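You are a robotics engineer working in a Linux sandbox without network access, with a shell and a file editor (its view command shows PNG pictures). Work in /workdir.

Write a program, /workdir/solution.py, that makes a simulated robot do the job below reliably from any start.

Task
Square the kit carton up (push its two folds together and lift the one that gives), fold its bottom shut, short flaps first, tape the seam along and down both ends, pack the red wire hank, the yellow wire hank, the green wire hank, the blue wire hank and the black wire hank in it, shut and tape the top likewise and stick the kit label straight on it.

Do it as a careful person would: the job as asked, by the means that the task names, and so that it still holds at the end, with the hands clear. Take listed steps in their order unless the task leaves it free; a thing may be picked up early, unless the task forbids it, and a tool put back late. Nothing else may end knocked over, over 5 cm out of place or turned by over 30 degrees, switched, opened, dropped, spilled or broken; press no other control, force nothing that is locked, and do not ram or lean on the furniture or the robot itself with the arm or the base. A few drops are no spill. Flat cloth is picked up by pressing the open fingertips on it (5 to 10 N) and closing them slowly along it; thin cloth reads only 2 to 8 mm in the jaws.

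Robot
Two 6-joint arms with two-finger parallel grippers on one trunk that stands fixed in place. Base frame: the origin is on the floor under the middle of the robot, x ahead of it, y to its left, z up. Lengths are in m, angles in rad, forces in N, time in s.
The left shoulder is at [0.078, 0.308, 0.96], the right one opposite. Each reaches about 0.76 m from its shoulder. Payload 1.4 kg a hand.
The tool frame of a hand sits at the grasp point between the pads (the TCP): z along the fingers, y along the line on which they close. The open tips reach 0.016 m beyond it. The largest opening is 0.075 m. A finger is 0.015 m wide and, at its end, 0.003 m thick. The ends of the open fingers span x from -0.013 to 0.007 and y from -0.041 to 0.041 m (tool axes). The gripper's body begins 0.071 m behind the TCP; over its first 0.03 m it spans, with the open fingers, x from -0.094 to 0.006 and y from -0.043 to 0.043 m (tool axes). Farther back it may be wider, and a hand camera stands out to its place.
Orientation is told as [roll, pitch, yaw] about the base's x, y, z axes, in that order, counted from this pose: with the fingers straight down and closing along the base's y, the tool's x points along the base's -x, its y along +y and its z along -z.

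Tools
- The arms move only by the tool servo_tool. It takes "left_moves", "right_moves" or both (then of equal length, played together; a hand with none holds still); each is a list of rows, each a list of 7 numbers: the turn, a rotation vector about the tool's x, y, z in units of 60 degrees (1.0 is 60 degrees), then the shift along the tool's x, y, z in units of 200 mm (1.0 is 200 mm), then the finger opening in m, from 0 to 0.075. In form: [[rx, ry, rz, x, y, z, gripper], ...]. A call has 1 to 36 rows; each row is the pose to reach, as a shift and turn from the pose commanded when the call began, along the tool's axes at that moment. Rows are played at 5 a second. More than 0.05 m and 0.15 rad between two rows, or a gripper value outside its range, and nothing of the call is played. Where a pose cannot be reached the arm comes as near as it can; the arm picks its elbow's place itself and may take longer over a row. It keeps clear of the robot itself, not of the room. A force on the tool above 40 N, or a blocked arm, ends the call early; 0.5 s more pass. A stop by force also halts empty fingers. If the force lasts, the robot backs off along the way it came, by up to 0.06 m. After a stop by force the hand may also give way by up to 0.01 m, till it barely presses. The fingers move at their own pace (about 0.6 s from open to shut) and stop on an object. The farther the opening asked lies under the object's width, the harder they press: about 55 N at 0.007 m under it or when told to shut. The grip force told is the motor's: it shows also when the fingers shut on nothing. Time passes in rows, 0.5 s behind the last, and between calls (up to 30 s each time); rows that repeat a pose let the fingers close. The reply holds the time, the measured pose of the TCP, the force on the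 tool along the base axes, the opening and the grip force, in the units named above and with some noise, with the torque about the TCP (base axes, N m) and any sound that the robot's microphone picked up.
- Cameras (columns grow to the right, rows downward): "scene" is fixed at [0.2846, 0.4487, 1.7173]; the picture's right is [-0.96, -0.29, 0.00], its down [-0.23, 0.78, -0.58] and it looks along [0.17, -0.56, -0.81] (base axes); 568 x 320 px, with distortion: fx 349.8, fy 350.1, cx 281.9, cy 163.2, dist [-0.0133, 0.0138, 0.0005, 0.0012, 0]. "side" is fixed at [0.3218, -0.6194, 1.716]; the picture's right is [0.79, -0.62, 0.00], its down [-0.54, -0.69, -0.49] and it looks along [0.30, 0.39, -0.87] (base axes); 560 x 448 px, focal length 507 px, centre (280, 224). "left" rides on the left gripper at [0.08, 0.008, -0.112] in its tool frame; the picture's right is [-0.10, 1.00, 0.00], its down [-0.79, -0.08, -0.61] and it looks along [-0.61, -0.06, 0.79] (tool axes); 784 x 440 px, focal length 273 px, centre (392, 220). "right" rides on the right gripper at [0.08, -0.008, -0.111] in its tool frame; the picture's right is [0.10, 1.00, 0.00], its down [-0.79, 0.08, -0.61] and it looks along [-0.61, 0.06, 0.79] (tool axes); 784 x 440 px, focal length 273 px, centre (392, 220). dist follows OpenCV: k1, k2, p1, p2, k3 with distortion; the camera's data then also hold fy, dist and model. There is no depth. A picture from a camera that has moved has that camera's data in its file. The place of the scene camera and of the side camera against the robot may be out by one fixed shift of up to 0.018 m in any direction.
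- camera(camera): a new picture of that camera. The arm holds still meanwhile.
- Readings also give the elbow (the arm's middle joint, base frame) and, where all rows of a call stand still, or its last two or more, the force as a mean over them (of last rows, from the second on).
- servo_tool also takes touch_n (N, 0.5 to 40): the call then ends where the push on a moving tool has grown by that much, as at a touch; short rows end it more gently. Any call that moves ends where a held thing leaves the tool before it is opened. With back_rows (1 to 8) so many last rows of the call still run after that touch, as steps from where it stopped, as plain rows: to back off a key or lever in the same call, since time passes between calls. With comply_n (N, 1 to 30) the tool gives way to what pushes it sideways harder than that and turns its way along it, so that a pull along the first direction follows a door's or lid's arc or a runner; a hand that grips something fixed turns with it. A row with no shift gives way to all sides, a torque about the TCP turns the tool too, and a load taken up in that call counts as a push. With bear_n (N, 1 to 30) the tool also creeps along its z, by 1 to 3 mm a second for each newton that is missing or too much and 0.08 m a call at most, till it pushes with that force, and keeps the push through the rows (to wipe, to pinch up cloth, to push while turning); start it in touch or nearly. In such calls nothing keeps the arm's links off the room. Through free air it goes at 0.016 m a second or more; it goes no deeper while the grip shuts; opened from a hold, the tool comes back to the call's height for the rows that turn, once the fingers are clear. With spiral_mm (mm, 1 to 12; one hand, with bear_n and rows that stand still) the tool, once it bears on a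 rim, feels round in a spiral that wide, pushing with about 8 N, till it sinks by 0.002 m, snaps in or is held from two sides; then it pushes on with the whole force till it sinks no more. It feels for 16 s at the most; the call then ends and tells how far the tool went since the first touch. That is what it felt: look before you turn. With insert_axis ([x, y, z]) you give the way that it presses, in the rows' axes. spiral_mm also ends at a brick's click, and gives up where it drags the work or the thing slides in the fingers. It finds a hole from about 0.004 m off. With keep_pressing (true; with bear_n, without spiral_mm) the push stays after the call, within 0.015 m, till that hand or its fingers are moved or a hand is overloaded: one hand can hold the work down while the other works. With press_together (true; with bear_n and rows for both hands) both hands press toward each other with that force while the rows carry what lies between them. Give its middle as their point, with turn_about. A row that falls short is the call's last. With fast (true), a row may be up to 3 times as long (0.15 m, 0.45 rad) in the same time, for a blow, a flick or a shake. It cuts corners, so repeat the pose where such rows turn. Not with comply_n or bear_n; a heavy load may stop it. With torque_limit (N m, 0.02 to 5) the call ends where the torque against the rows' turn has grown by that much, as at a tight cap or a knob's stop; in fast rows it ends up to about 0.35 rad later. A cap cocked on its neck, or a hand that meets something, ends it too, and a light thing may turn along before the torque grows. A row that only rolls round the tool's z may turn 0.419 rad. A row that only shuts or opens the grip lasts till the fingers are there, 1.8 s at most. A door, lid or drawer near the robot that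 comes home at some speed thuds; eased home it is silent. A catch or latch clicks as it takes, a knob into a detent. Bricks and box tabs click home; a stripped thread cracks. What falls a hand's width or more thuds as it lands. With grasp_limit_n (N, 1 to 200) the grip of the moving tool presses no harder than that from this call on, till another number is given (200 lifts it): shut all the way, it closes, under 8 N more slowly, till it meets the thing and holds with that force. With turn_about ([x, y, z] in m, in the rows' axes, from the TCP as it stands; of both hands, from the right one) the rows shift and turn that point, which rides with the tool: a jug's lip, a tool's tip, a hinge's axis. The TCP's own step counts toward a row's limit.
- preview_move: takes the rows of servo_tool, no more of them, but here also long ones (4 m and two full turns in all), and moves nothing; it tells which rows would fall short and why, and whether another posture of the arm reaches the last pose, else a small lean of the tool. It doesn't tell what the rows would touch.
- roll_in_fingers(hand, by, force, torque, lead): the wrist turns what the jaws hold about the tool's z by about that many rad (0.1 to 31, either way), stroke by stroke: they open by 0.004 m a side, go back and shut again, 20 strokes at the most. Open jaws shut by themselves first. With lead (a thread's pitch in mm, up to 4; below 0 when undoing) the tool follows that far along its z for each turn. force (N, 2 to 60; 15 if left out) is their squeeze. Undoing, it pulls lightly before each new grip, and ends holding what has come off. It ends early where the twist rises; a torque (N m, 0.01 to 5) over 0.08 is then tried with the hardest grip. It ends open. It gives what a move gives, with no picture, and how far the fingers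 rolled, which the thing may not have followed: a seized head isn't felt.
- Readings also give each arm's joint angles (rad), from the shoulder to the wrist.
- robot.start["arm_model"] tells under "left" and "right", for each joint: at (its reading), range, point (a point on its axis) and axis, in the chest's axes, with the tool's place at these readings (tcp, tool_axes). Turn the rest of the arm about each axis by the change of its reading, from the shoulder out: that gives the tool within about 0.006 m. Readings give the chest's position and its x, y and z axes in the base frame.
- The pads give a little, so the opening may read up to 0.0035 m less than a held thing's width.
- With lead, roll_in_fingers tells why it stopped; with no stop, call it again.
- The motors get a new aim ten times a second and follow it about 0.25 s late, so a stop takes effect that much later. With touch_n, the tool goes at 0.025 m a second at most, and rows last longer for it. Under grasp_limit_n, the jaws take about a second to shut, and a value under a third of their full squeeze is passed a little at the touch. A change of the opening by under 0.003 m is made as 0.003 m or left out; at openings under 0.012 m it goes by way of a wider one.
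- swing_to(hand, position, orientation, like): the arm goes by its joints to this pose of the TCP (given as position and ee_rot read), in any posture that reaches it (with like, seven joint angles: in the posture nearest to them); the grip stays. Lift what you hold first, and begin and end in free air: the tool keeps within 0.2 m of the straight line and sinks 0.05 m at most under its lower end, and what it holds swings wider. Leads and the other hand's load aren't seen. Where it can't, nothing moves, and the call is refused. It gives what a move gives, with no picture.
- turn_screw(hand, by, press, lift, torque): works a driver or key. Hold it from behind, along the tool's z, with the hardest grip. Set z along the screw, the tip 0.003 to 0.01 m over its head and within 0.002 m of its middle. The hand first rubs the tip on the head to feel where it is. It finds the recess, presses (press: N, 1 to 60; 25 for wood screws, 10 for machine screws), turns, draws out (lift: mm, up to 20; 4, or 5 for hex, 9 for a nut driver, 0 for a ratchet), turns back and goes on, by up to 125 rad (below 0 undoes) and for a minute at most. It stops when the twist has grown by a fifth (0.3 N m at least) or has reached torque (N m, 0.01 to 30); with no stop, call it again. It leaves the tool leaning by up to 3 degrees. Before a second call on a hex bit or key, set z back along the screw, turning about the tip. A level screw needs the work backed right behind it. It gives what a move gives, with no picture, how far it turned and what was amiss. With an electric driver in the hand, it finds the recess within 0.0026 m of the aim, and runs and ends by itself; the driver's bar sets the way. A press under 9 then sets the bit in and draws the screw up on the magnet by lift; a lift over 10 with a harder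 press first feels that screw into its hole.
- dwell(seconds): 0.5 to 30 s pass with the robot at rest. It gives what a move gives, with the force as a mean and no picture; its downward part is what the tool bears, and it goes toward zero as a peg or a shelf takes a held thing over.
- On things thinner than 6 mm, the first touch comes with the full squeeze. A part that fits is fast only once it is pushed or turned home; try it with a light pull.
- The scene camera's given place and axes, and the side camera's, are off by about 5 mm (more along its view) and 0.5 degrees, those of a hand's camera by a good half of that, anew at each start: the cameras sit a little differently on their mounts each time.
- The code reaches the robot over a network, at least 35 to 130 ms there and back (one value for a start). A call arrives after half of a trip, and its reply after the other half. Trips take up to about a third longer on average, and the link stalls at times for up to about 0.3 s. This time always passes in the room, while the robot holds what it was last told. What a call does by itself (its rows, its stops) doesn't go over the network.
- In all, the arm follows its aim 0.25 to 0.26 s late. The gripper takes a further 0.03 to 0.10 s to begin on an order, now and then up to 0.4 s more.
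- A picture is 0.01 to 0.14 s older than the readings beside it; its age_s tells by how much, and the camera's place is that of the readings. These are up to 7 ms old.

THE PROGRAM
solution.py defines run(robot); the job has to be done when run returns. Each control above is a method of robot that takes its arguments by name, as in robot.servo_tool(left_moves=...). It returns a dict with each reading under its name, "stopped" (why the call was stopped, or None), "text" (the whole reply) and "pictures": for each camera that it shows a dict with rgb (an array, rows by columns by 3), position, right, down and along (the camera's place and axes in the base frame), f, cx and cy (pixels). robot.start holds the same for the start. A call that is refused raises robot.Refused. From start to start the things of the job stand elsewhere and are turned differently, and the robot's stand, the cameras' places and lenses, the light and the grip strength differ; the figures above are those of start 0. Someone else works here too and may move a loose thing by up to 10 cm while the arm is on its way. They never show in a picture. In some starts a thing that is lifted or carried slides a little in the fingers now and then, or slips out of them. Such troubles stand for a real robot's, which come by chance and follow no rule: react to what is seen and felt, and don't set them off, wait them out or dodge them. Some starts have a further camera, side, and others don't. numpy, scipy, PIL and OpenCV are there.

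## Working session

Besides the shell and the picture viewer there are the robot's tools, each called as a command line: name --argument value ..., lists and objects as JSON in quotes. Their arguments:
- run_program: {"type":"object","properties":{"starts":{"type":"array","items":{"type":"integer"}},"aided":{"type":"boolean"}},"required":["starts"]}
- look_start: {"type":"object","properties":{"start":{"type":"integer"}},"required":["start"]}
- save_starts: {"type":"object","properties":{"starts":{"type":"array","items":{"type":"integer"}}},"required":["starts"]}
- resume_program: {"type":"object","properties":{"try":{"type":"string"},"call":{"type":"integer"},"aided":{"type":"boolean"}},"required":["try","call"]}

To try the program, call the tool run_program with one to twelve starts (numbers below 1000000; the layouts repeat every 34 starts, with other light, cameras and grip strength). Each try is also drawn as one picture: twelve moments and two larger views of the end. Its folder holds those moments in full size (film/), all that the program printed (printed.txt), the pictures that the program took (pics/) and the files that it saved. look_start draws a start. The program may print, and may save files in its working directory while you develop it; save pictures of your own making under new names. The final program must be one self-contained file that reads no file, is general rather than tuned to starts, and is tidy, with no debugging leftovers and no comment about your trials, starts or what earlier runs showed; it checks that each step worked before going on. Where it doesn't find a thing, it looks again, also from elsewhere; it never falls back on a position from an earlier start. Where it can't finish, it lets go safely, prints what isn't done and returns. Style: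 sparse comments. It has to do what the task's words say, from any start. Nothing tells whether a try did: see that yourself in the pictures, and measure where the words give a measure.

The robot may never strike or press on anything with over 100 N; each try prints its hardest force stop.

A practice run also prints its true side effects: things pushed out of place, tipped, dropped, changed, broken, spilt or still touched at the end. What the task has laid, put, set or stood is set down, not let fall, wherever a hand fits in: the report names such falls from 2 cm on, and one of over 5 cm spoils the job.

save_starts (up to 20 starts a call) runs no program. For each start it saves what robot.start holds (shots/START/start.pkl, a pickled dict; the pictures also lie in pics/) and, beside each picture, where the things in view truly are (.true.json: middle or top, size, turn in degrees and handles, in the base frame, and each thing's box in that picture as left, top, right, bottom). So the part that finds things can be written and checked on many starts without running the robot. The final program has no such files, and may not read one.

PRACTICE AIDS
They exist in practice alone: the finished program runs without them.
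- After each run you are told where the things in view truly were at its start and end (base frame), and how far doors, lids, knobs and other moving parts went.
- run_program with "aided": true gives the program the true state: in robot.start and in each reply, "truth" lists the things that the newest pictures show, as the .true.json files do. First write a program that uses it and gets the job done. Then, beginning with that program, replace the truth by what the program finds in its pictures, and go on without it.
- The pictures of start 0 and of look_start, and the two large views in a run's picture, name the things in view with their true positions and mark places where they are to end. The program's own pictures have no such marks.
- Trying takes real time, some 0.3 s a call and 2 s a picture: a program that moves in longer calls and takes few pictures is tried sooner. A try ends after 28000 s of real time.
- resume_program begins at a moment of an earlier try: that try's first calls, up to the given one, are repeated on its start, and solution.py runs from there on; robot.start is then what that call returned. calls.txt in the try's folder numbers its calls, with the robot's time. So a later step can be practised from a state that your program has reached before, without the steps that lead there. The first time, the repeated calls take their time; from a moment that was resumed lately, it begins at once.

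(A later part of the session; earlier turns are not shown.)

View /workdir/out/a.png

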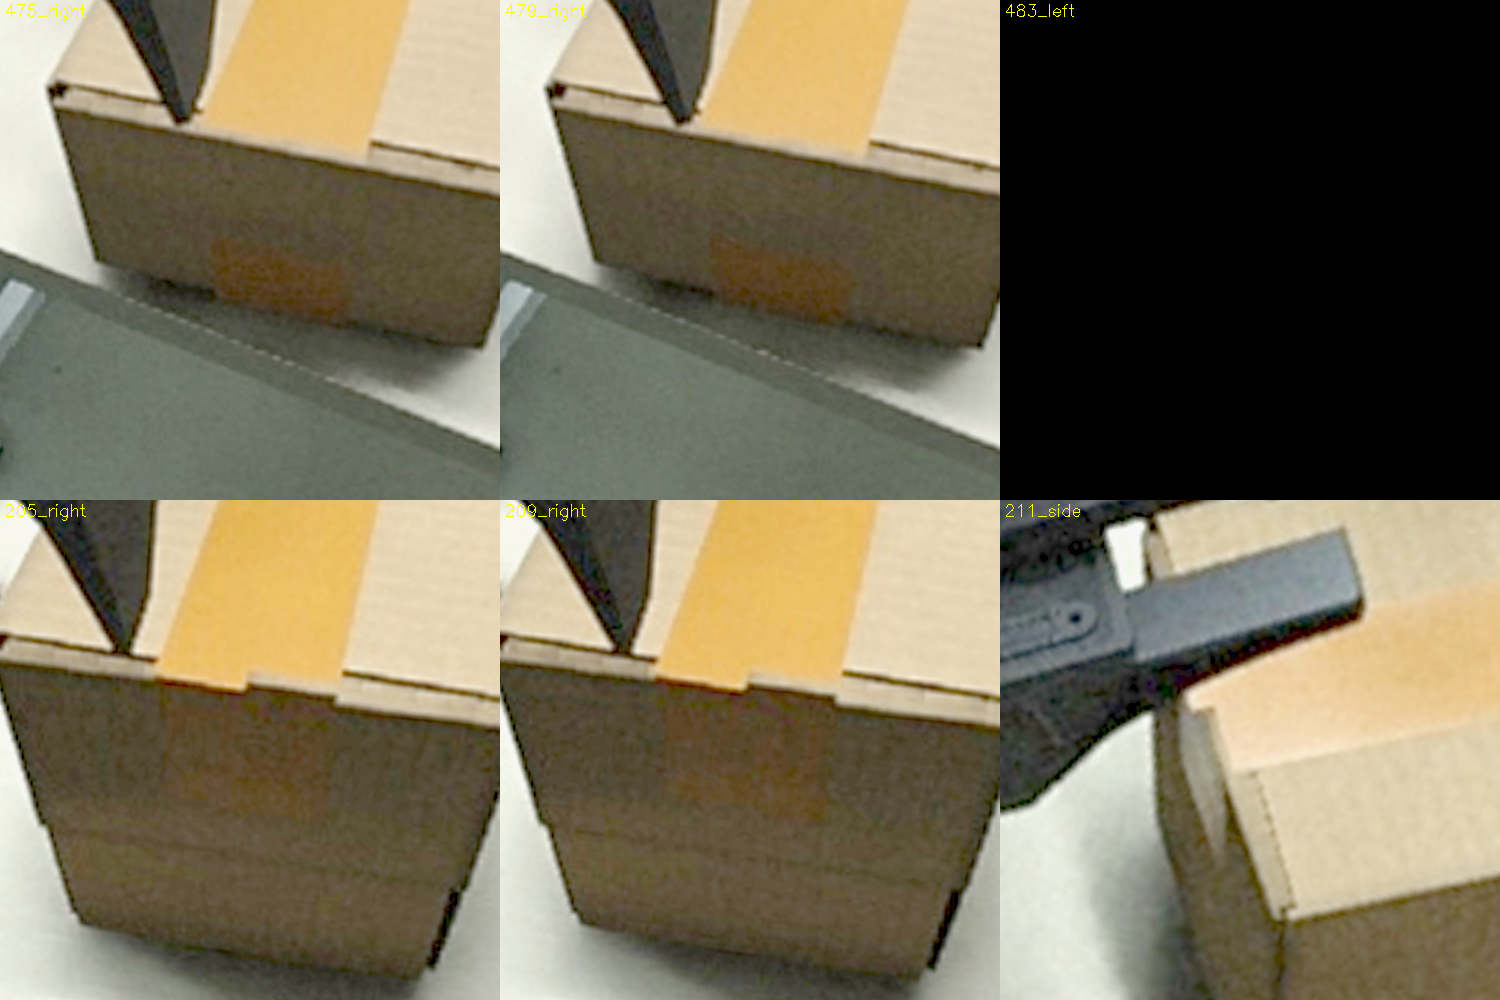

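```bash
cd /workdir && wc -l src/*.py && cat src/job.py
```

```text
  803 src/job.py
  163 src/kin.py
  179 src/motion.py
  572 src/see.py
 1717 total
from itertools import product
from see import *

TIP = vec(-0.003, 0, 0.016)
SAFE = 0.96
ROLLER, GRIP = vec(0.105, -0.062, 0.028), vec(-0.095, -0.026, 0.026)
SLOTS = (-0.027, 0.038, 0.035), (-0.027, -0.038, 0.035), (0.03, 0.038, 0.035), (0.03, -0.038, 0.035), (0, 0.02, 0.052)
GUN_HAND = tool_axes(leaning(X, 40), y=Y)
SURVEY = {'left': [(-0.5, 0.5, 1.1, 1.3, 0.1, -0.7), (0, 0.4, 1.6, 1.3, 0.7, 0.3), (-0.8, -0.2, 2.1, 0.5, -0.3, 0.8),
                   (-0.3, 0.6, 1.2, 1.2, 0.4, 1.5), (-0.8, 0.1, 1.8, 1.2, -0.4, 1.7)],
          'right': [(0.3, 0.6, 1.2, 1.3, -0.1, 0.2), (0.4, 0.1, 1.9, 1.1, 0.2, 1), (-0.4, -0.1, 2, 1.4, -0.8, 1.9),
                    (0.2, 0.5, 1.6, 1.2, -0.9, -0.1), (0.5, 0, 1.9, 0.4, 0.4, -1.1)]}


def tip(p, R, g=None, push=None, finger=0):
    """Waypoint with the fingertips' middle at p, or the tip of the finger on that side of the tool's y."""
    return p - R @ (TIP + finger * (g or 0) / 2 * Y), R, g, push


def tip_of(hand, finger=0):
    return hand.pos + hand.rot @ (TIP + finger * hand.opening / 2 * Y)


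def hand_points(g):
    """Points on the fingers, the gripper's body and the camera, in tool axes."""
    fingers = [(x, side * (g / 2 + 0.003 + 0.028 * k), 0.016 - 0.08 * k) for k in np.linspace(0, 1, 7) for side in (-1, 1)
               for x in np.linspace(0.006, -0.012 - 0.07 * k, 3)]
    body = [(x, y, z) for x in (-0.094, -0.044, 0.006) for y in (-0.043, 0, 0.043) for z in (-0.071, -0.1, -0.19)]
    camera = [(x, y, z) for x, z in ((0.035, -0.115), (0.065, -0.113), (0.097, -0.099), (0.112, -0.118)) for y in (-0.025, 0.025)]
    return np.array(fingers + body + camera)


def facing(toward, lean):
    """The hand leaning that way, its fingers closing across it."""
    return tool_axes(leaning(toward, lean), x=-toward)


def flat_at(middle, angle):
    return Carton('lying', middle, angle, walls=2, give=(0.5, 0.1, 0.1))


def rim(half, angle=0.0, shift=0 * X):
    """Points round a level rectangle."""
    steps = np.linspace(-1, 1, 15)
    return (np.array([(a * half[0], b * half[1], 0) for a in steps for b in steps if max(abs(a), abs(b)) == 1]) + shift) @ turn(Z, -angle)


def short_of(value, wanted):
    return np.maximum(wanted - value, 0)


def range_from(hand, p):
    return np.linalg.norm((p - hand.arm.base)[..., :2], axis=-1)


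def seam_at(hand, p, upright):
    """The seam's direction along which that hand can work the gun at p."""
    return turn(Z, -rad(15 if upright else 24)) @ hand.arm.outward(p)


class Job:
    def __init__(self, rig):
        self.rig, self.eyes = rig, Eyes(rig)
        self.left, self.right = self.hands = rig.hands

    def home(self, hand):
        return vec(0.3, 0.3 * hand.sign, 1.0), DOWN, None

    def gaze(self, hand, p, distance=0.27):
        """Waypoint from which the hand's camera has p in plain view."""
        R = facing(hand.arm.outward(p), 35)
        return p - distance * R[:, 2], R, 0

    def fly(self, goals, height=SAFE):
        """Rise to that height, then go to the goals."""
        self.rig.travel({h: [(at_height(h.p, max(h.p[2], height)), None, None), goal] for h, goal in goals.items()})

    def over(self, hand, p, R, g, height):
        self.fly({hand: (at_height(p, height), R, g)}, height)

    def overlook(self, p, distance):
        self.fly({h: self.gaze(h, at_height(p, TABLE + 0.08) + 0.07 * h.sign * Y, distance) for h in self.hands})

    def locate(self, *shapes, turns=(0,)):
        """Fit the carton in the first of these shapes. If that fails, seek it from farther off and return False."""
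        shapes = shapes or [self.eyes.carton]
        if self.eyes.see_carton(shapes[0], turns):
            return True
        for p, distance in ((shapes[0].origin, 0.3), (self.bench, 0.34)):
            self.overlook(p, distance)
            if self.eyes.find_carton(shapes):
                return False
        raise Failed('the carton is not to be seen as it should be')

    def confirm(self, goals, height=SAFE, tol=0.02):
        """Go to the goals and look: True if the carton is where it was thought to be."""
        before = self.eyes.carton
        self.fly(goals, height)
        at_once = self.locate()
        if before.gap(self.eyes.carton) > tol:
            return False
        if not at_once:
            self.fly(goals, height)
        return True

    def survey(self):
        rig, eyes = self.rig, self.eyes
        shots = [(name, picture, 0) for name, picture in rig.robot.start['pictures'].items()]
        for k in range(5):
            rig.travel({h: [(*h.arm.tcp(vec(*SURVEY[h.side][k])), 0)] for h in self.hands}, hold=2)
            shots += [eyes.shoot(side) for side in SIDES]
        rig.travel({h: [self.home(h)] for h in self.hands})
        shots += [eyes.shoot(name) for name in eyes.fixed]
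        print('survey', eyes.survey(shots))

    def best_place(self, outline, wish, limits, along=lambda p: X):
        """The place near wish where the outline keeps clear of gun, feeder and leaflet, and the limits are least passed."""
        places = GRID[near(wish, 0.18)][::2] + TABLE * Z
        room = clearance(np.array([p + outline @ turn(Z, -heading(along(p))) for p in places]), self.eyes.fixtures()).min(1)
        lacks = short_of(room, 0.02) + limits(places)
        return places[np.argmin(np.linalg.norm((places - wish)[:, :2], axis=1) + 8 * lacks)]

    def plan(self):
        """Choose where to open the carton, to stand it up (bench), to fill it (berth) and to tape it (spot)."""
        front, L, R = self.eyes.front, self.left, self.right
        outline = np.vstack([rim((0.115, 0.17)), rim((0.03, 0.02), 0, -0.22 * Y), rim((0.115, 0.03), 0, 0.22 * Y + 0.06 * Z)])
        self.opening_place = self.best_place(outline, vec(0.45, -0.23, 0), lambda p: short_of(p[:, 0], front + 0.09) + short_of(p[:, 1], -0.28))
        outline = np.array([0.125 * az(a) for a in np.arange(32) * np.pi / 16])
        self.bench = self.best_place(outline, vec(0.4, -0.13, 0), lambda p: short_of(p[:, 0], front + 0.1))
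        self.berth = self.best_place(outline, vec(0.41, -0.1, 0), lambda p: short_of(p[:, 0], front + 0.1) + short_of(0.55, range_from(L, p)) / 4)
        outline = np.vstack([rim((0.11, 0.08)), rim((0.04, 0.03), 0, 0.135 * X)])
        self.spot = self.best_place(outline, vec(0.46, -0.14, 0), along=lambda p: seam_at(R, p, True), limits=lambda p: (
            short_of(p[:, 0], front + 0.1) + short_of(-0.07, p[:, 1]) + np.abs(range_from(R, p) - 0.433) / 2))
        print('plan', self.opening_place, self.bench, self.berth, self.spot)

    def work_area(self):
        flat = self.eyes.carton
        turning = wrap(-np.pi / 2 - flat.state[2])
        swept = [block(flat.origin + k * (self.opening_place - flat.origin), SAFE, az(flat.state[2] + k * turning), (0.175, 0.12))
                 for k in np.linspace(0, 1, 6)]
        return swept + [block(self.opening_place + 0.02 * Y, SAFE, X, (0.125, 0.19))] + [
            block(p, SAFE, radius=0.125) for p in (self.bench, self.berth, self.spot)]

    def hank_grip(self, hand, p, blocks):
        """The hand's pose across a hank at p that keeps clearest of the blocks; None if out of reach."""
        options, points = [], hand_points(OPEN)
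        for lean in (0, 12, 24, 36, 44):
            for angle in rad(np.arange(-105, 106, 15)):
                toward = turn(Z, angle) @ hand.arm.outward(p)
                at, R = tip(at_height(p, TABLE + 0.005 + 0.008 * np.sin(rad(lean))) + 0.0001 * lean * toward, facing(toward, lean))[:2]
                if min(hand.arm.ik(at + up * Z, R)[1] for up in (0, 0.08)) > 0.04:
                    room = min(clearance(at + points @ R.T, blocks).min(), 0.025)
                    options.append((room - 0.003 * abs(angle) - 0.0002 * lean, at, R))
        return max(options, key=lambda o: o[0])[1:] if options else None

    def find_hank(self, colour, hand):
        """Look for it from where the hand is; then from elsewhere, which gives False."""
        eyes = self.eyes
        if eyes.see_hank(colour, [hand.side]):
            return True
        for left, right in (((0.45, 0.25), (0.5, -0.1)), ((0.6, 0.1), (0.6, -0.25)), ((0.35, 0.05), (0.4, -0.35))):
            if eyes.see_hank(colour, eyes.fix):
                return False
            self.fly({h: self.gaze(h, at_height(p, TABLE), 0.32) for h, p in zip(self.hands, (left, right))})
        if eyes.see_hank(colour, eyes.fix):
            return False
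        raise Failed(f'the {colour} hank is not to be seen')

    def draw_in(self, hand, colour, height):
        """Drag a hank that lies too far off for a grip nearer under a fingertip."""
        p, out = at_height(self.eyes.hanks[colour], TABLE + 0.024), hand.arm.outward(self.eyes.hanks[colour])
        R = facing(out, 52)
        self.over(hand, *tip(p - 0.06 * out, R, 0)[:3], height)
        self.land({hand: (p - 0.008 * out, R, 0)})
        self.rig.move({hand: [tip(p - back * out, R, 0, -5 * Z) for back in (0.012, 0.1)]}, step=0.01)
        self.rig.go(hand, hand.p + 0.06 * Z)
        self.find_hank(colour, hand)

    def take_hank(self, colour, height):
        """Grip it, with the left hand if that reaches it; gives the hand."""
        rig, eyes, (L, R) = self.rig, self.eyes, self.hands
        for _ in range(8):
            seen = eyes.hanks[colour]
            hand, other = (L, R) if range_from(L, seen) < max(0.62, range_from(R, seen)) else (R, L)
            if other.p[2] < height or norm((other.p - seen) * LEVEL) < 0.3 and other.p[1] * other.sign < 0.17:
                self.fly({other: self.home(other)}, height)
            grip = self.hank_grip(hand, seen, eyes.blocks(colour))
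            if not grip:
                self.draw_in(hand, colour, height)
                continue
            p, rot = grip
            self.over(hand, p, rot, OPEN, height)
            rig.go(hand, p + 0.07 * Z)
            rig.settle(hand)
            if not self.find_hank(colour, hand) or norm(eyes.hanks[colour] - seen) > 0.02:
                continue
            print('hank moved', eyes.hanks[colour] - seen)
            p = p + (eyes.hanks[colour] - seen) * LEVEL
            rig.go(hand, p + 0.03 * Z, step=0.02)
            rig.settle(hand)
            rig.go(hand, p, step=0.012)
            rig.go(hand, g=0, hold=3)
            if 0.03 < hand.opening < 0.066:
                rig.go(hand, p + 0.04 * Z)
                if hand.opening > 0.03:
                    return hand
                rig.go(hand, g=OPEN)
            else:
                rig.go(hand, g=OPEN, hold=2)
            rig.go(hand, p + 0.07 * Z)
            self.find_hank(colour, hand)
        raise Failed(f'the {colour} hank cannot be gripped')

    def parking_place(self, hand, colour, area):
        eyes, L = self.eyes, self.left
        places = GRID[::2, ::2].reshape(-1, 3) + HANK_Z * Z
        x, y = places.T[:2]
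        lacks = (short_of(clearance(places, area), 0.04) + short_of(x, eyes.front + 0.04) + short_of(eyes.side - 0.04, y)
                 + short_of(0.6, range_from(hand, places)) + short_of(0.6, range_from(L, places)) + short_of(range_from(L, places), 0.25))
        crowding = short_of(clearance(places, eyes.blocks(colour)), 0.065)
        return places[np.argmin(30 * lacks + 10 * crowding + np.linalg.norm(places - eyes.hanks[colour], axis=1) + 2 * short_of(0.45, range_from(L, places)))]

    def park(self, hand, colour, area, height):
        """Set the held hank down outside the area, near the left hand. True if it lies there."""
        rig, eyes = self.rig, self.eyes
        place = self.parking_place(hand, colour, area)
        p, R = self.hank_grip(hand, place, eyes.blocks(colour))
        if hand is self.right:
            self.fly({self.left: self.home(self.left)}, height)
        self.over(hand, p, R, None, height)
        rig.go(hand, p + 0.03 * Z)
        rig.settle(hand)
        rig.go(hand, p + 0.002 * Z, step=0.012)
        rig.go(hand, g=OPEN, hold=2)
        rig.go(hand, p + 0.07 * Z)
        eyes.hanks[colour] = place
        self.find_hank(colour, hand)
        print('parked', colour, place, eyes.hanks[colour])
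        return norm(eyes.hanks[colour] - place) < 0.03

    def clear_hanks(self):
        """Lay the hanks that are in the carton's way, or far off, where the left hand has them near."""
        hanks, area = self.eyes.hanks, self.work_area()
        for colour in set(COLOURS) - set(hanks):
            self.find_hank(colour, self.left)
        for colour in sorted(COLOURS, key=lambda c: -hanks[c][1]):
            for _ in range(4):
                if clearance(hanks[colour], area) > 0.03 and range_from(self.left, hanks[colour]) < 0.62:
                    break
                if self.park(self.take_hank(colour, 0.87), colour, area, 0.87):
                    break

    def flat_in_place(self):
        flat = self.eyes.carton
        return abs(wrap(flat.state[2] + np.pi / 2)) < rad(8) and norm(self.opening_place - flat.origin) < 0.02

    def slide_flat(self):
        """Slide the flat carton, under one or two fingertips, toward where both hands can squeeze it."""
        rig, eyes, L, R = self.rig, self.eyes, self.left, self.right
        start, angle = eyes.carton.origin, eyes.carton.state[2]
        turning = wrap(-np.pi / 2 - angle)
        hands = self.hands if range_from(L, start + 0.085 * Y) < 0.65 else [R]
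        share = rad(50) / max(abs(turning), rad(50)) if len(hands) > 1 else 0
        turning *= share
        end = self.opening_place if share == 1 else self.best_place(
            np.vstack([rim((0.175, 0.12), angle + k * turning) for k in (0.5, 1)]), self.opening_place, lambda p: 0)

        def touch(hand, k, up=0.0):
            p = start + k * (end - start) + (0.008 + up) * Z + 0.09 * (len(hands) - 1) * hand.sign * az(np.pi / 2 + (k - 0.5) * turning)
            return p, facing(hand.arm.outward(p), 40), 0
        if not self.confirm({h: tip(*touch(h, 0, 0.1)) for h in hands}, 0.9):
            return
        self.land({h: touch(h, 0) for h in hands})
        beyond = {h: 0.1 + 0.011 / max(norm(touch(h, 1)[0] - touch(h, 0)[0]), 0.01) for h in hands}
        rig.move({h: [tip(*touch(h, k), -8 * Z) for k in np.linspace(0, 1 + beyond[h], 7)] for h in hands}, step=0.012, hold=2)
        rig.move({h: [(h.p + 0.03 * Z, None, None)] for h in hands}, step=0.015)
        rig.travel({h: [self.gaze(h, end + 0.06 * h.sign * Y)] for h in hands})
        self.locate(flat_at(end, angle + turning), turns=rad([0, -25, 25]))

    def land(self, goals):
        """Lower the fingertips till they bear on what lies at about these points."""
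        self.rig.move({h: [tip(p + 0.02 * Z, R, g)] for h, (p, R, g) in goals.items()})
        depth = {h: 0.002 for h in goals}
        while depth:
            self.rig.move({h: [tip(goals[h][0] - d * Z, *goals[h][1:])] for h, d in depth.items()}, step=0.004)
            depth = {h: d + 0.005 for h, d in depth.items() if h.pos[2] - h.p[2] < 0.006 and d < 0.014}
< truncated lines 293-538 >
...tilt, down=0, ahead=0):
            e1, e2 = leaning(s, tilt), leaning(s, tilt + 90)
            G, force = np.column_stack([e1, e2, cross(e1, e2)]), ahead * s - down * Z
            lever = G @ (ROLLER - GRIP)
            return c + trim + along * s + (0.012 + up) * Z - lever, G @ GUN_HAND, None, np.r_[force, cross(lever, force)]

        def roller():
            return R.pos + R.rot @ GUN_HAND.T @ (ROLLER - GRIP) - c - 0.012 * Z

        def roll(*poses, **options):
            nonlocal trim
            rig.move({R: [at(*pose) for pose in poses]}, **{'step': 0.008, **options})
            print('roller', roller() @ s, roller() @ w, roller()[2])
            trim = np.clip(trim @ w - 0.5 * roller() @ w, -0.012, 0.012) * w

        def brace(force):
            rig.go(L, push=force * s - 11 * Z)
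        rig.travel({R: [at(0.13, 0.02, 28)]})
        print('butt', self.eyes.butt())
        rig.move({R: [at(0.13, -0.06, 17)]}, step=0.02)
        rig.settle(R)
        brace(4)
        held = L.pos
        roll((0.112, -0.06, 17), (0.112, -0.06, 17, 0, -5), step=0.006, hold=3)
        roll((0.112, -0.025, 20, -2, -5), (0.112, -0.018, 21, -2), (0.115, 0.012, 25), (0.09, 0.012, 25))
        roll((0.085, 0, 25, 7, -1), (0.06, 0, 27, 7, -2))
        roll((0.03, 0, 30, 7, -2))
        shift = (L.pos - held) @ s * s
        self.eyes.carton.state[:2] += shift[:2]
        c = c + shift
        rig.move({L: [self.bar(-0.055, -0.015, 0.022), self.bar(-0.06, 0.05, 0.022), self.bar(-0.06, 0.05, 0.004), self.bar(-0.06, 0.05, 0, 12)]}, step=0.015)
        roll((-0.025, 0, 38, 7, -2))
        roll((-0.075, 0, 46, 7, -2))
        roll((-0.095, 0, 49, 4, -2), (-0.127, 0.002, 50, 0, -2))
        edge = -0.127
        while roller() @ s > -0.121 and edge > -0.15:
            edge -= 0.007
            roll((edge, 0.002, 50, 0, -2))
        brace(-3)
        roll((edge + 0.003, -0.03, 50, 2, -1), (-0.112, -0.036, 50, 2, 1), (-0.112, -0.04, 50, 1, 5), (-0.112, -0.078, 50, 2, 5))
        roll((-0.112, -0.078, 38, 0, 4), swing=0.04, hold=2)
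        rig.move({R: [at(-0.135, -0.072, 38), at(-0.135, 0.03, 30)]}, step=0.02)
        rig.move({L: [self.bar(-0.06, 0.05, 0.025), self.bar(-0.06, 0.18, 0.12, lean=35)]})

    def tape_cover(self):
        """The shares of the seam and of the far and near end wall that show tape."""
        c, s, w = self.lid()
        far = c + 0.15 * s + 0.1 * w + 0.05 * Z
        self.fly({self.right: (c - 0.17 * s - 0.04 * w + 0.1 * Z, facing(s, 10), OPEN),
                  self.left: (far, tool_axes(leaning(self.left.arm.outward(far), 30), x=unit(w + 0.7 * s)), OPEN)}, c[2] + 0.08)
        views = self.eyes.look()
        self.eyes.see_carton(self.eyes.carton)
        c, s, w = self.lid()
        lines = [[c + a * s + b * w for a in np.linspace(-0.09, 0.09, 19) for b in (-0.008, 0.008)]]
        lines += [[c + end * 0.102 * s - d * Z for d in np.linspace(0.01, 0.04, 7)] for end in (1, -1)]
        return [np.any([v.shows('tape', np.array(line)) for v in views if (v.at - line[0]) @ normal > 0] + [np.zeros(len(line))], 0).mean()
                for line, normal in zip(lines, (Z, s, -s))]

    def seal(self):
        self.take_gun()
        self.rig.heard = ''
        self.tape()
        print('heard', self.rig.heard.count('snap'), 'butt', self.eyes.butt())
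        self.put_gun_back()
        print('cover', np.round(self.tape_cover(), 2))

    def tip_over(self):
        """Hang the box between two fingertips, so that it swings onto its far end wall, and set it down."""
        rig, eyes = self.rig, self.eyes

        def pose(h, middle, gap=0.0, squeeze=0.0):
            inward = -h.sign * across
            R = tool_axes(leaning(inward, 44) + 0.35 * ahead, x=-ahead)
            return tip(middle - (WIDE / 2 + 0.004 + gap) * inward, R, 0, squeeze * inward)

        def through(*steps, **options):
            rig.move({h: [pose(h, *step) for step in steps] for h in self.hands}, **options)
        for _ in range(5):
            if eyes.carton.rest == 'on end':
                return
            c, ahead, across = self.lid()
            if not self.confirm({h: pose(h, c - 0.06 * ahead + 0.05 * Z, 0.06) for h in self.hands}):
                continue
            c, ahead, across = self.lid()
            start = at_height(c, TABLE + 0.102) - 0.06 * ahead
            end = at_height(c, TABLE + 0.158) + max(-0.025, eyes.front + 0.1 - c[0]) * ahead
            through((start, 0.02))
            rig.settle(*self.hands)
            through((start,), (start, 0, 8), step=0.006, hold=2)
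            through((start + 0.05 * Z + 0.015 * ahead, 0, 8), (start + 0.09 * Z + 0.025 * ahead, 0, 8),
                    (start + 0.122 * Z + 0.025 * ahead, 0, 8), (end + 0.06 * Z + 0.015 * ahead, 0, 8), step=0.012, hold=3)
            through((end + 0.02 * Z + 0.015 * ahead, 0, 8), (end, 0, 8), step=0.008)
            through((end, 0, 1), (end, 0.025), (end + 0.09 * Z, 0.06), step=0.015)
            self.locate(Carton('on end', end, heading(across), sealed=True, give=(2, 4, 4)), eyes.carton)
        raise Failed('the box cannot be turned over')

    def set_upright(self):
        """Take the box that lies on its end wall by the upper flap and stand it on its bottom."""
        rig, L, R = self.rig, self.left, self.right
        for _ in range(5):
            box = self.eyes.carton
            if box.rest == 'upright':
                return
            u, v = -box.axes.T[:2]

            def pitch(angle):
                return turn(u, -rad(angle)) @ tool_axes(v * np.cos(rad(10)) - u * np.sin(rad(10)), x=u)
            grip = at_height(box.origin, TABLE + 0.205) + 0.01 * u - 0.097 * v
            back = -0.05 * pitch(25)[:, 2]
            if not self.confirm({L: (vec(0.36, 0.15, 1.02), DOWN, None), R: (grip + back + 0.06 * u + 0.04 * Z, pitch(40), 0.05)}):
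                continue
            rig.go(R, grip + back, pitch(25))
            rig.settle(R)
            rig.go(R, grip)
            rig.go(R, g=0, hold=4)
            out = L.arm.outward(self.berth)
            top = at_height(self.berth, TABLE + 0.147) + 0.102 * out
            hang = turn(Z, heading(out) - heading(v)) @ pitch(90)
            rig.move({R: [(grip + 0.05 * Z + 0.03 * v, pitch(45), 0), (grip + 0.04 * Z + 0.08 * v, pitch(80), 0), (top + 0.08 * Z, hang, 0)]})
            rig.go(R, top, step=0.01)
            rig.go(R, g=0.04, hold=3)
            rig.go(R, top + 0.08 * Z)
            self.locate(Carton('upright', self.berth, heading(out), sealed=True, give=(2, 6, 6)), box)
        raise Failed('the box cannot be stood on its bottom')

    def put_in(self, along, across, height):
        """Lower the held hank into the box, the hand's camera astride a long flap."""
        rig, L, box = self.rig, self.left, self.eyes.carton
        side = np.sign(across) * cross(Z, box.along(box.origin - L.arm.base))
        self.over(L, box.origin, tool_axes(leaning(box.along(box.origin - L.arm.base), 20), x=side), None, 1.0)
        self.eyes.see_carton(box)
        box = self.eyes.carton
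        if L.opening < 0.03:
            return False
        out = box.along(box.origin - L.arm.base)
        side = np.sign(across) * cross(Z, out)
        slot = at_height(box.origin, TABLE + height) + along * out + abs(across) * side
        for lean in range(12 * (along > 0), 36, 2):
            R = tool_axes(leaning(out, lean) + (0.03 if abs(across) > 0.03 else -0.18) * side, x=side)
            if L.arm.ik(*tip(slot, R)[:2])[1] > 0.05:
                break
        entry = np.clip(0.09 * np.tan(rad(lean)) - along, -0.01, 0.025) * out
        way = [tip(at_height(slot, TABLE + z) + k * entry - back * side, R)
               for z, k, back in ((0.19, 1, 0.025), (0.14, 1, 0.022), (0.095, 1, 0.003), (0.06, 1, 0), (height, 0, 0))]
        rig.move({L: way[:1]}, step=0.015)
        rig.move({L: way[1:]}, step=0.012)
        held = L.opening > 0.03
        rig.go(L, g=min(L.opening + 0.012, OPEN), hold=2)
        rig.move({L: way[3::-1]}, step=0.02)
        return held

    def pack(self):
        eyes, L, R = self.eyes, self.left, self.right
        for colour, slot in zip(COLOURS, SLOTS):
            for _ in range(5):
                self.carry_box(self.berth, -L.arm.outward(self.berth), 0.04)
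                watch = self.gaze(R, eyes.carton.origin - 0.08 * Y + 0.08 * Z, 0.3)
                if norm(R.p - watch[0]) > 0.03:
                    self.fly({R: watch})
                if self.take_hank(colour, SAFE) is R:
                    self.park(R, colour, [block(p, SAFE, radius=0.125) for p in (eyes.carton.origin, self.spot)], SAFE)
                elif self.put_in(*slot):
                    break
                else:
                    self.find_hank(colour, L)
            else:
                raise Failed(f'the {colour} hank cannot be put in')
            del eyes.hanks[colour]

    def label_pose(self, hold, up, slope, g=0.0):
        """Waypoint of the hand that lays the label on the flap at its side, the label's far end first."""
        hand, roll, skew = hold
        c, s, w = self.lid()
        toward, hanging = turn(Z, rad(skew)) @ s, 0.08 * turn(w, rad(slope + 2)) @ s
        ahead = min(-up / hanging[2], 1) ** 2 * (0.08 * s - hanging * LEVEL) - 0.035 * s
        return tip(c + 0.032 * hand.sign * w + ahead + up * Z, turn(w, rad(slope)) @ tool_axes(toward, x=roll * cross(Z, toward)), g, None, -roll)

    def label_grip(self):
        """The hand, with its roll and skew against the label, that best pinches the label's end and lays it; and its pose."""
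        label, lid = self.eyes.label, self.lid()[0][2]
        end = at_height(label.origin, LABEL_Z) - 0.034 * label.axes[:, 0]
        blocks, points, options = self.eyes.carton.blocks() + label.blocks()[:1], hand_points(0.026), []
        points = points[(points[:, 2] < -0.02) & (points[:, 2] > -0.15)]
        for hand, roll, pitch, skew in product(self.hands, (1, -1), (15, 25, 35, 45, 55), (-45, -30, -15, 0, 15, 30)):
            toward = turn(Z, rad(skew)) @ label.axes[:, 0]
            p, R = tip(end, tool_axes(leaning(toward, 90 - pitch), x=roll * cross(Z, toward)))[:2]
            laying = [self.label_pose((hand, roll, skew), *how)[:2] for how in ((0.017, 44), (0.1, 40), (0.012, 80))]
            margin = min(hand.arm.ik(*pose)[1] for pose in [(p, R), (p - 0.03 * R[:, 2], R), (p + 0.06 * Z, R), *laying])
            room = min(clearance(p + points @ R.T, blocks).min(), (laying[0][0] + points @ laying[0][1].T)[:, 2].min() - lid + 0.01)
            options.append((pitch + 0.8 * abs(skew) + 300 * short_of(margin, 0.15) + 3000 * short_of(room, 0.016), (hand, roll, skew), end, R))
        print('grip', min(options, key=lambda o: o[0])[0])
        return min(options, key=lambda o: o[0])[1:]

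    def see_label(self):
        """Look at the feeder and the box: True if the label is on the feeder."""
        eyes, L, R = self.eyes, self.left, self.right
        self.fly({L: self.gaze(L, at_height(eyes.label.origin, LABEL_Z) + 0.05 * Y), R: self.gaze(R, self.lid()[0] - 0.05 * Y)})
        return eyes.see_fixture('label', eyes.find_label)

    def take_label(self):
        rig, eyes = self.rig, self.eyes
        for _ in range(5):
            label, (hold, end, R) = eyes.label, self.label_grip()
            hand, other = hold[0], self.hands[hold[0] is self.left]
            print(hand.side, hold[1:], np.degrees(np.arcsin(-R[2, 2])))
            self.fly({other: self.gaze(other, vec(0.45, 0.15 * other.sign, 0.84))})
            self.fly({hand: tip(end - 0.03 * R[:, 2] + 0.12 * Z, R, 0.026)})
            rig.move({hand: [tip(end - 0.03 * R[:, 2] + 0.05 * Z, R)]}, step=0.02)
            rig.settle(hand)
            if not eyes.see_fixture('label', eyes.find_label):
                self.see_label()
            elif label.gap(eyes.label) < 0.015:
                break
        else:
            raise Failed('the label is not to be seen on the feeder')
        print('label moved', eyes.label.state - label.state)
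        end, R = end + eyes.label.origin - label.origin, turn(Z, eyes.label.state[2] - label.state[2]) @ R
        rig.move({hand: [tip(end - 0.03 * R[:, 2], R)]}, step=0.015)
        rig.settle(hand)
        rig.move({hand: [tip(end, R)]}, step=0.008)
        rig.go(hand, g=0, hold=3)
        rig.move({hand: [tip(end + up * Z + ahead * R[:, 2] * LEVEL, R) for up, ahead in ((0.02, 0.003), (0.05, 0.01), (0.11, 0))]}, step=0.008)
        self.hold = hold

    def lay_label(self):
        """Lay it down; the open fingers, tipped steeply, peel off its glue."""
        rig, hold = self.rig, self.hold
        hand = hold[0]
        rig.travel({hand: [self.label_pose(hold, 0.11, 40)]})
        self.eyes.see_carton(self.eyes.carton)
        rig.move({hand: [self.label_pose(hold, up, 40) for up in (0.11, 0.07)]}, step=0.015)
        rig.settle(hand)
        rig.move({hand: [self.label_pose(hold, up, slope) for up, slope in ((0.05, 40), (0.04, 40), (0.028, 42), (0.016, 44))]}, step=0.006)
        rig.move({hand: [self.label_pose(hold, up, slope, 0.016) for up, slope in ((0.016, 44), (0.014, 60), (0.009, 80))]}, step=0.003)
        back = -0.02 * self.lid()[1]
        rig.move({hand: [(hand.p + 0.02 * Z + back / 2, None, None), (hand.p + 0.08 * Z + back, None, None)]}, step=0.008)

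    def label_on_lid(self):
        self.overlook(self.eyes.carton.origin, 0.25)
        self.locate()
        c, s, w = self.lid()
        views, label = self.eyes.look(), Label(*(c + 0.032 * self.hold[0].sign * w)[:2], heading(s))
        label.height = c[2]
        return label if self.eyes.borne_out(label.search(views, step=0.012).refine(views), views) else None

    def rub_label(self, label):
        rig, R, (s, w) = self.rig, self.right, label.axes.T[:2]

        def on(along, across, up=0.0, force=0.0):
            return tip(at_height(label.origin, label.height + 0.002 + up) + along * s + across * w, facing(s, 12), 0, -force * Z)
        self.fly({self.left: self.home(self.left), R: on(0, 0, 0.05)})
        strokes = (0, 0), (0.04, 0), (0.04, 0.018), (-0.04, 0.018), (-0.04, -0.018), (0.04, -0.018), (0.03, 0), (-0.04, 0)
        rig.move({R: [on(0, 0, 0.01), on(0, 0)] + [on(*p, 0, 6) for p in strokes] + [on(-0.04, 0, 0.01), on(-0.04, 0, 0.06)]}, step=0.008)

    def stick_label(self):
        if not self.see_label():
            raise Failed('the label is not to be seen on the feeder')
        self.locate()
        for _ in range(3):
            self.take_label()
            self.lay_label()
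            label = self.label_on_lid()
            if label:
                self.rub_label(label)
                print('skew', np.degrees(wrap(self.label_on_lid().state[2] - self.eyes.carton.state[2], np.pi)))
                return
            if not self.see_label():
                break
        raise Failed('the label did not stick')

    def finish(self):
        self.fly({h: self.home(h) for h in self.hands})
```

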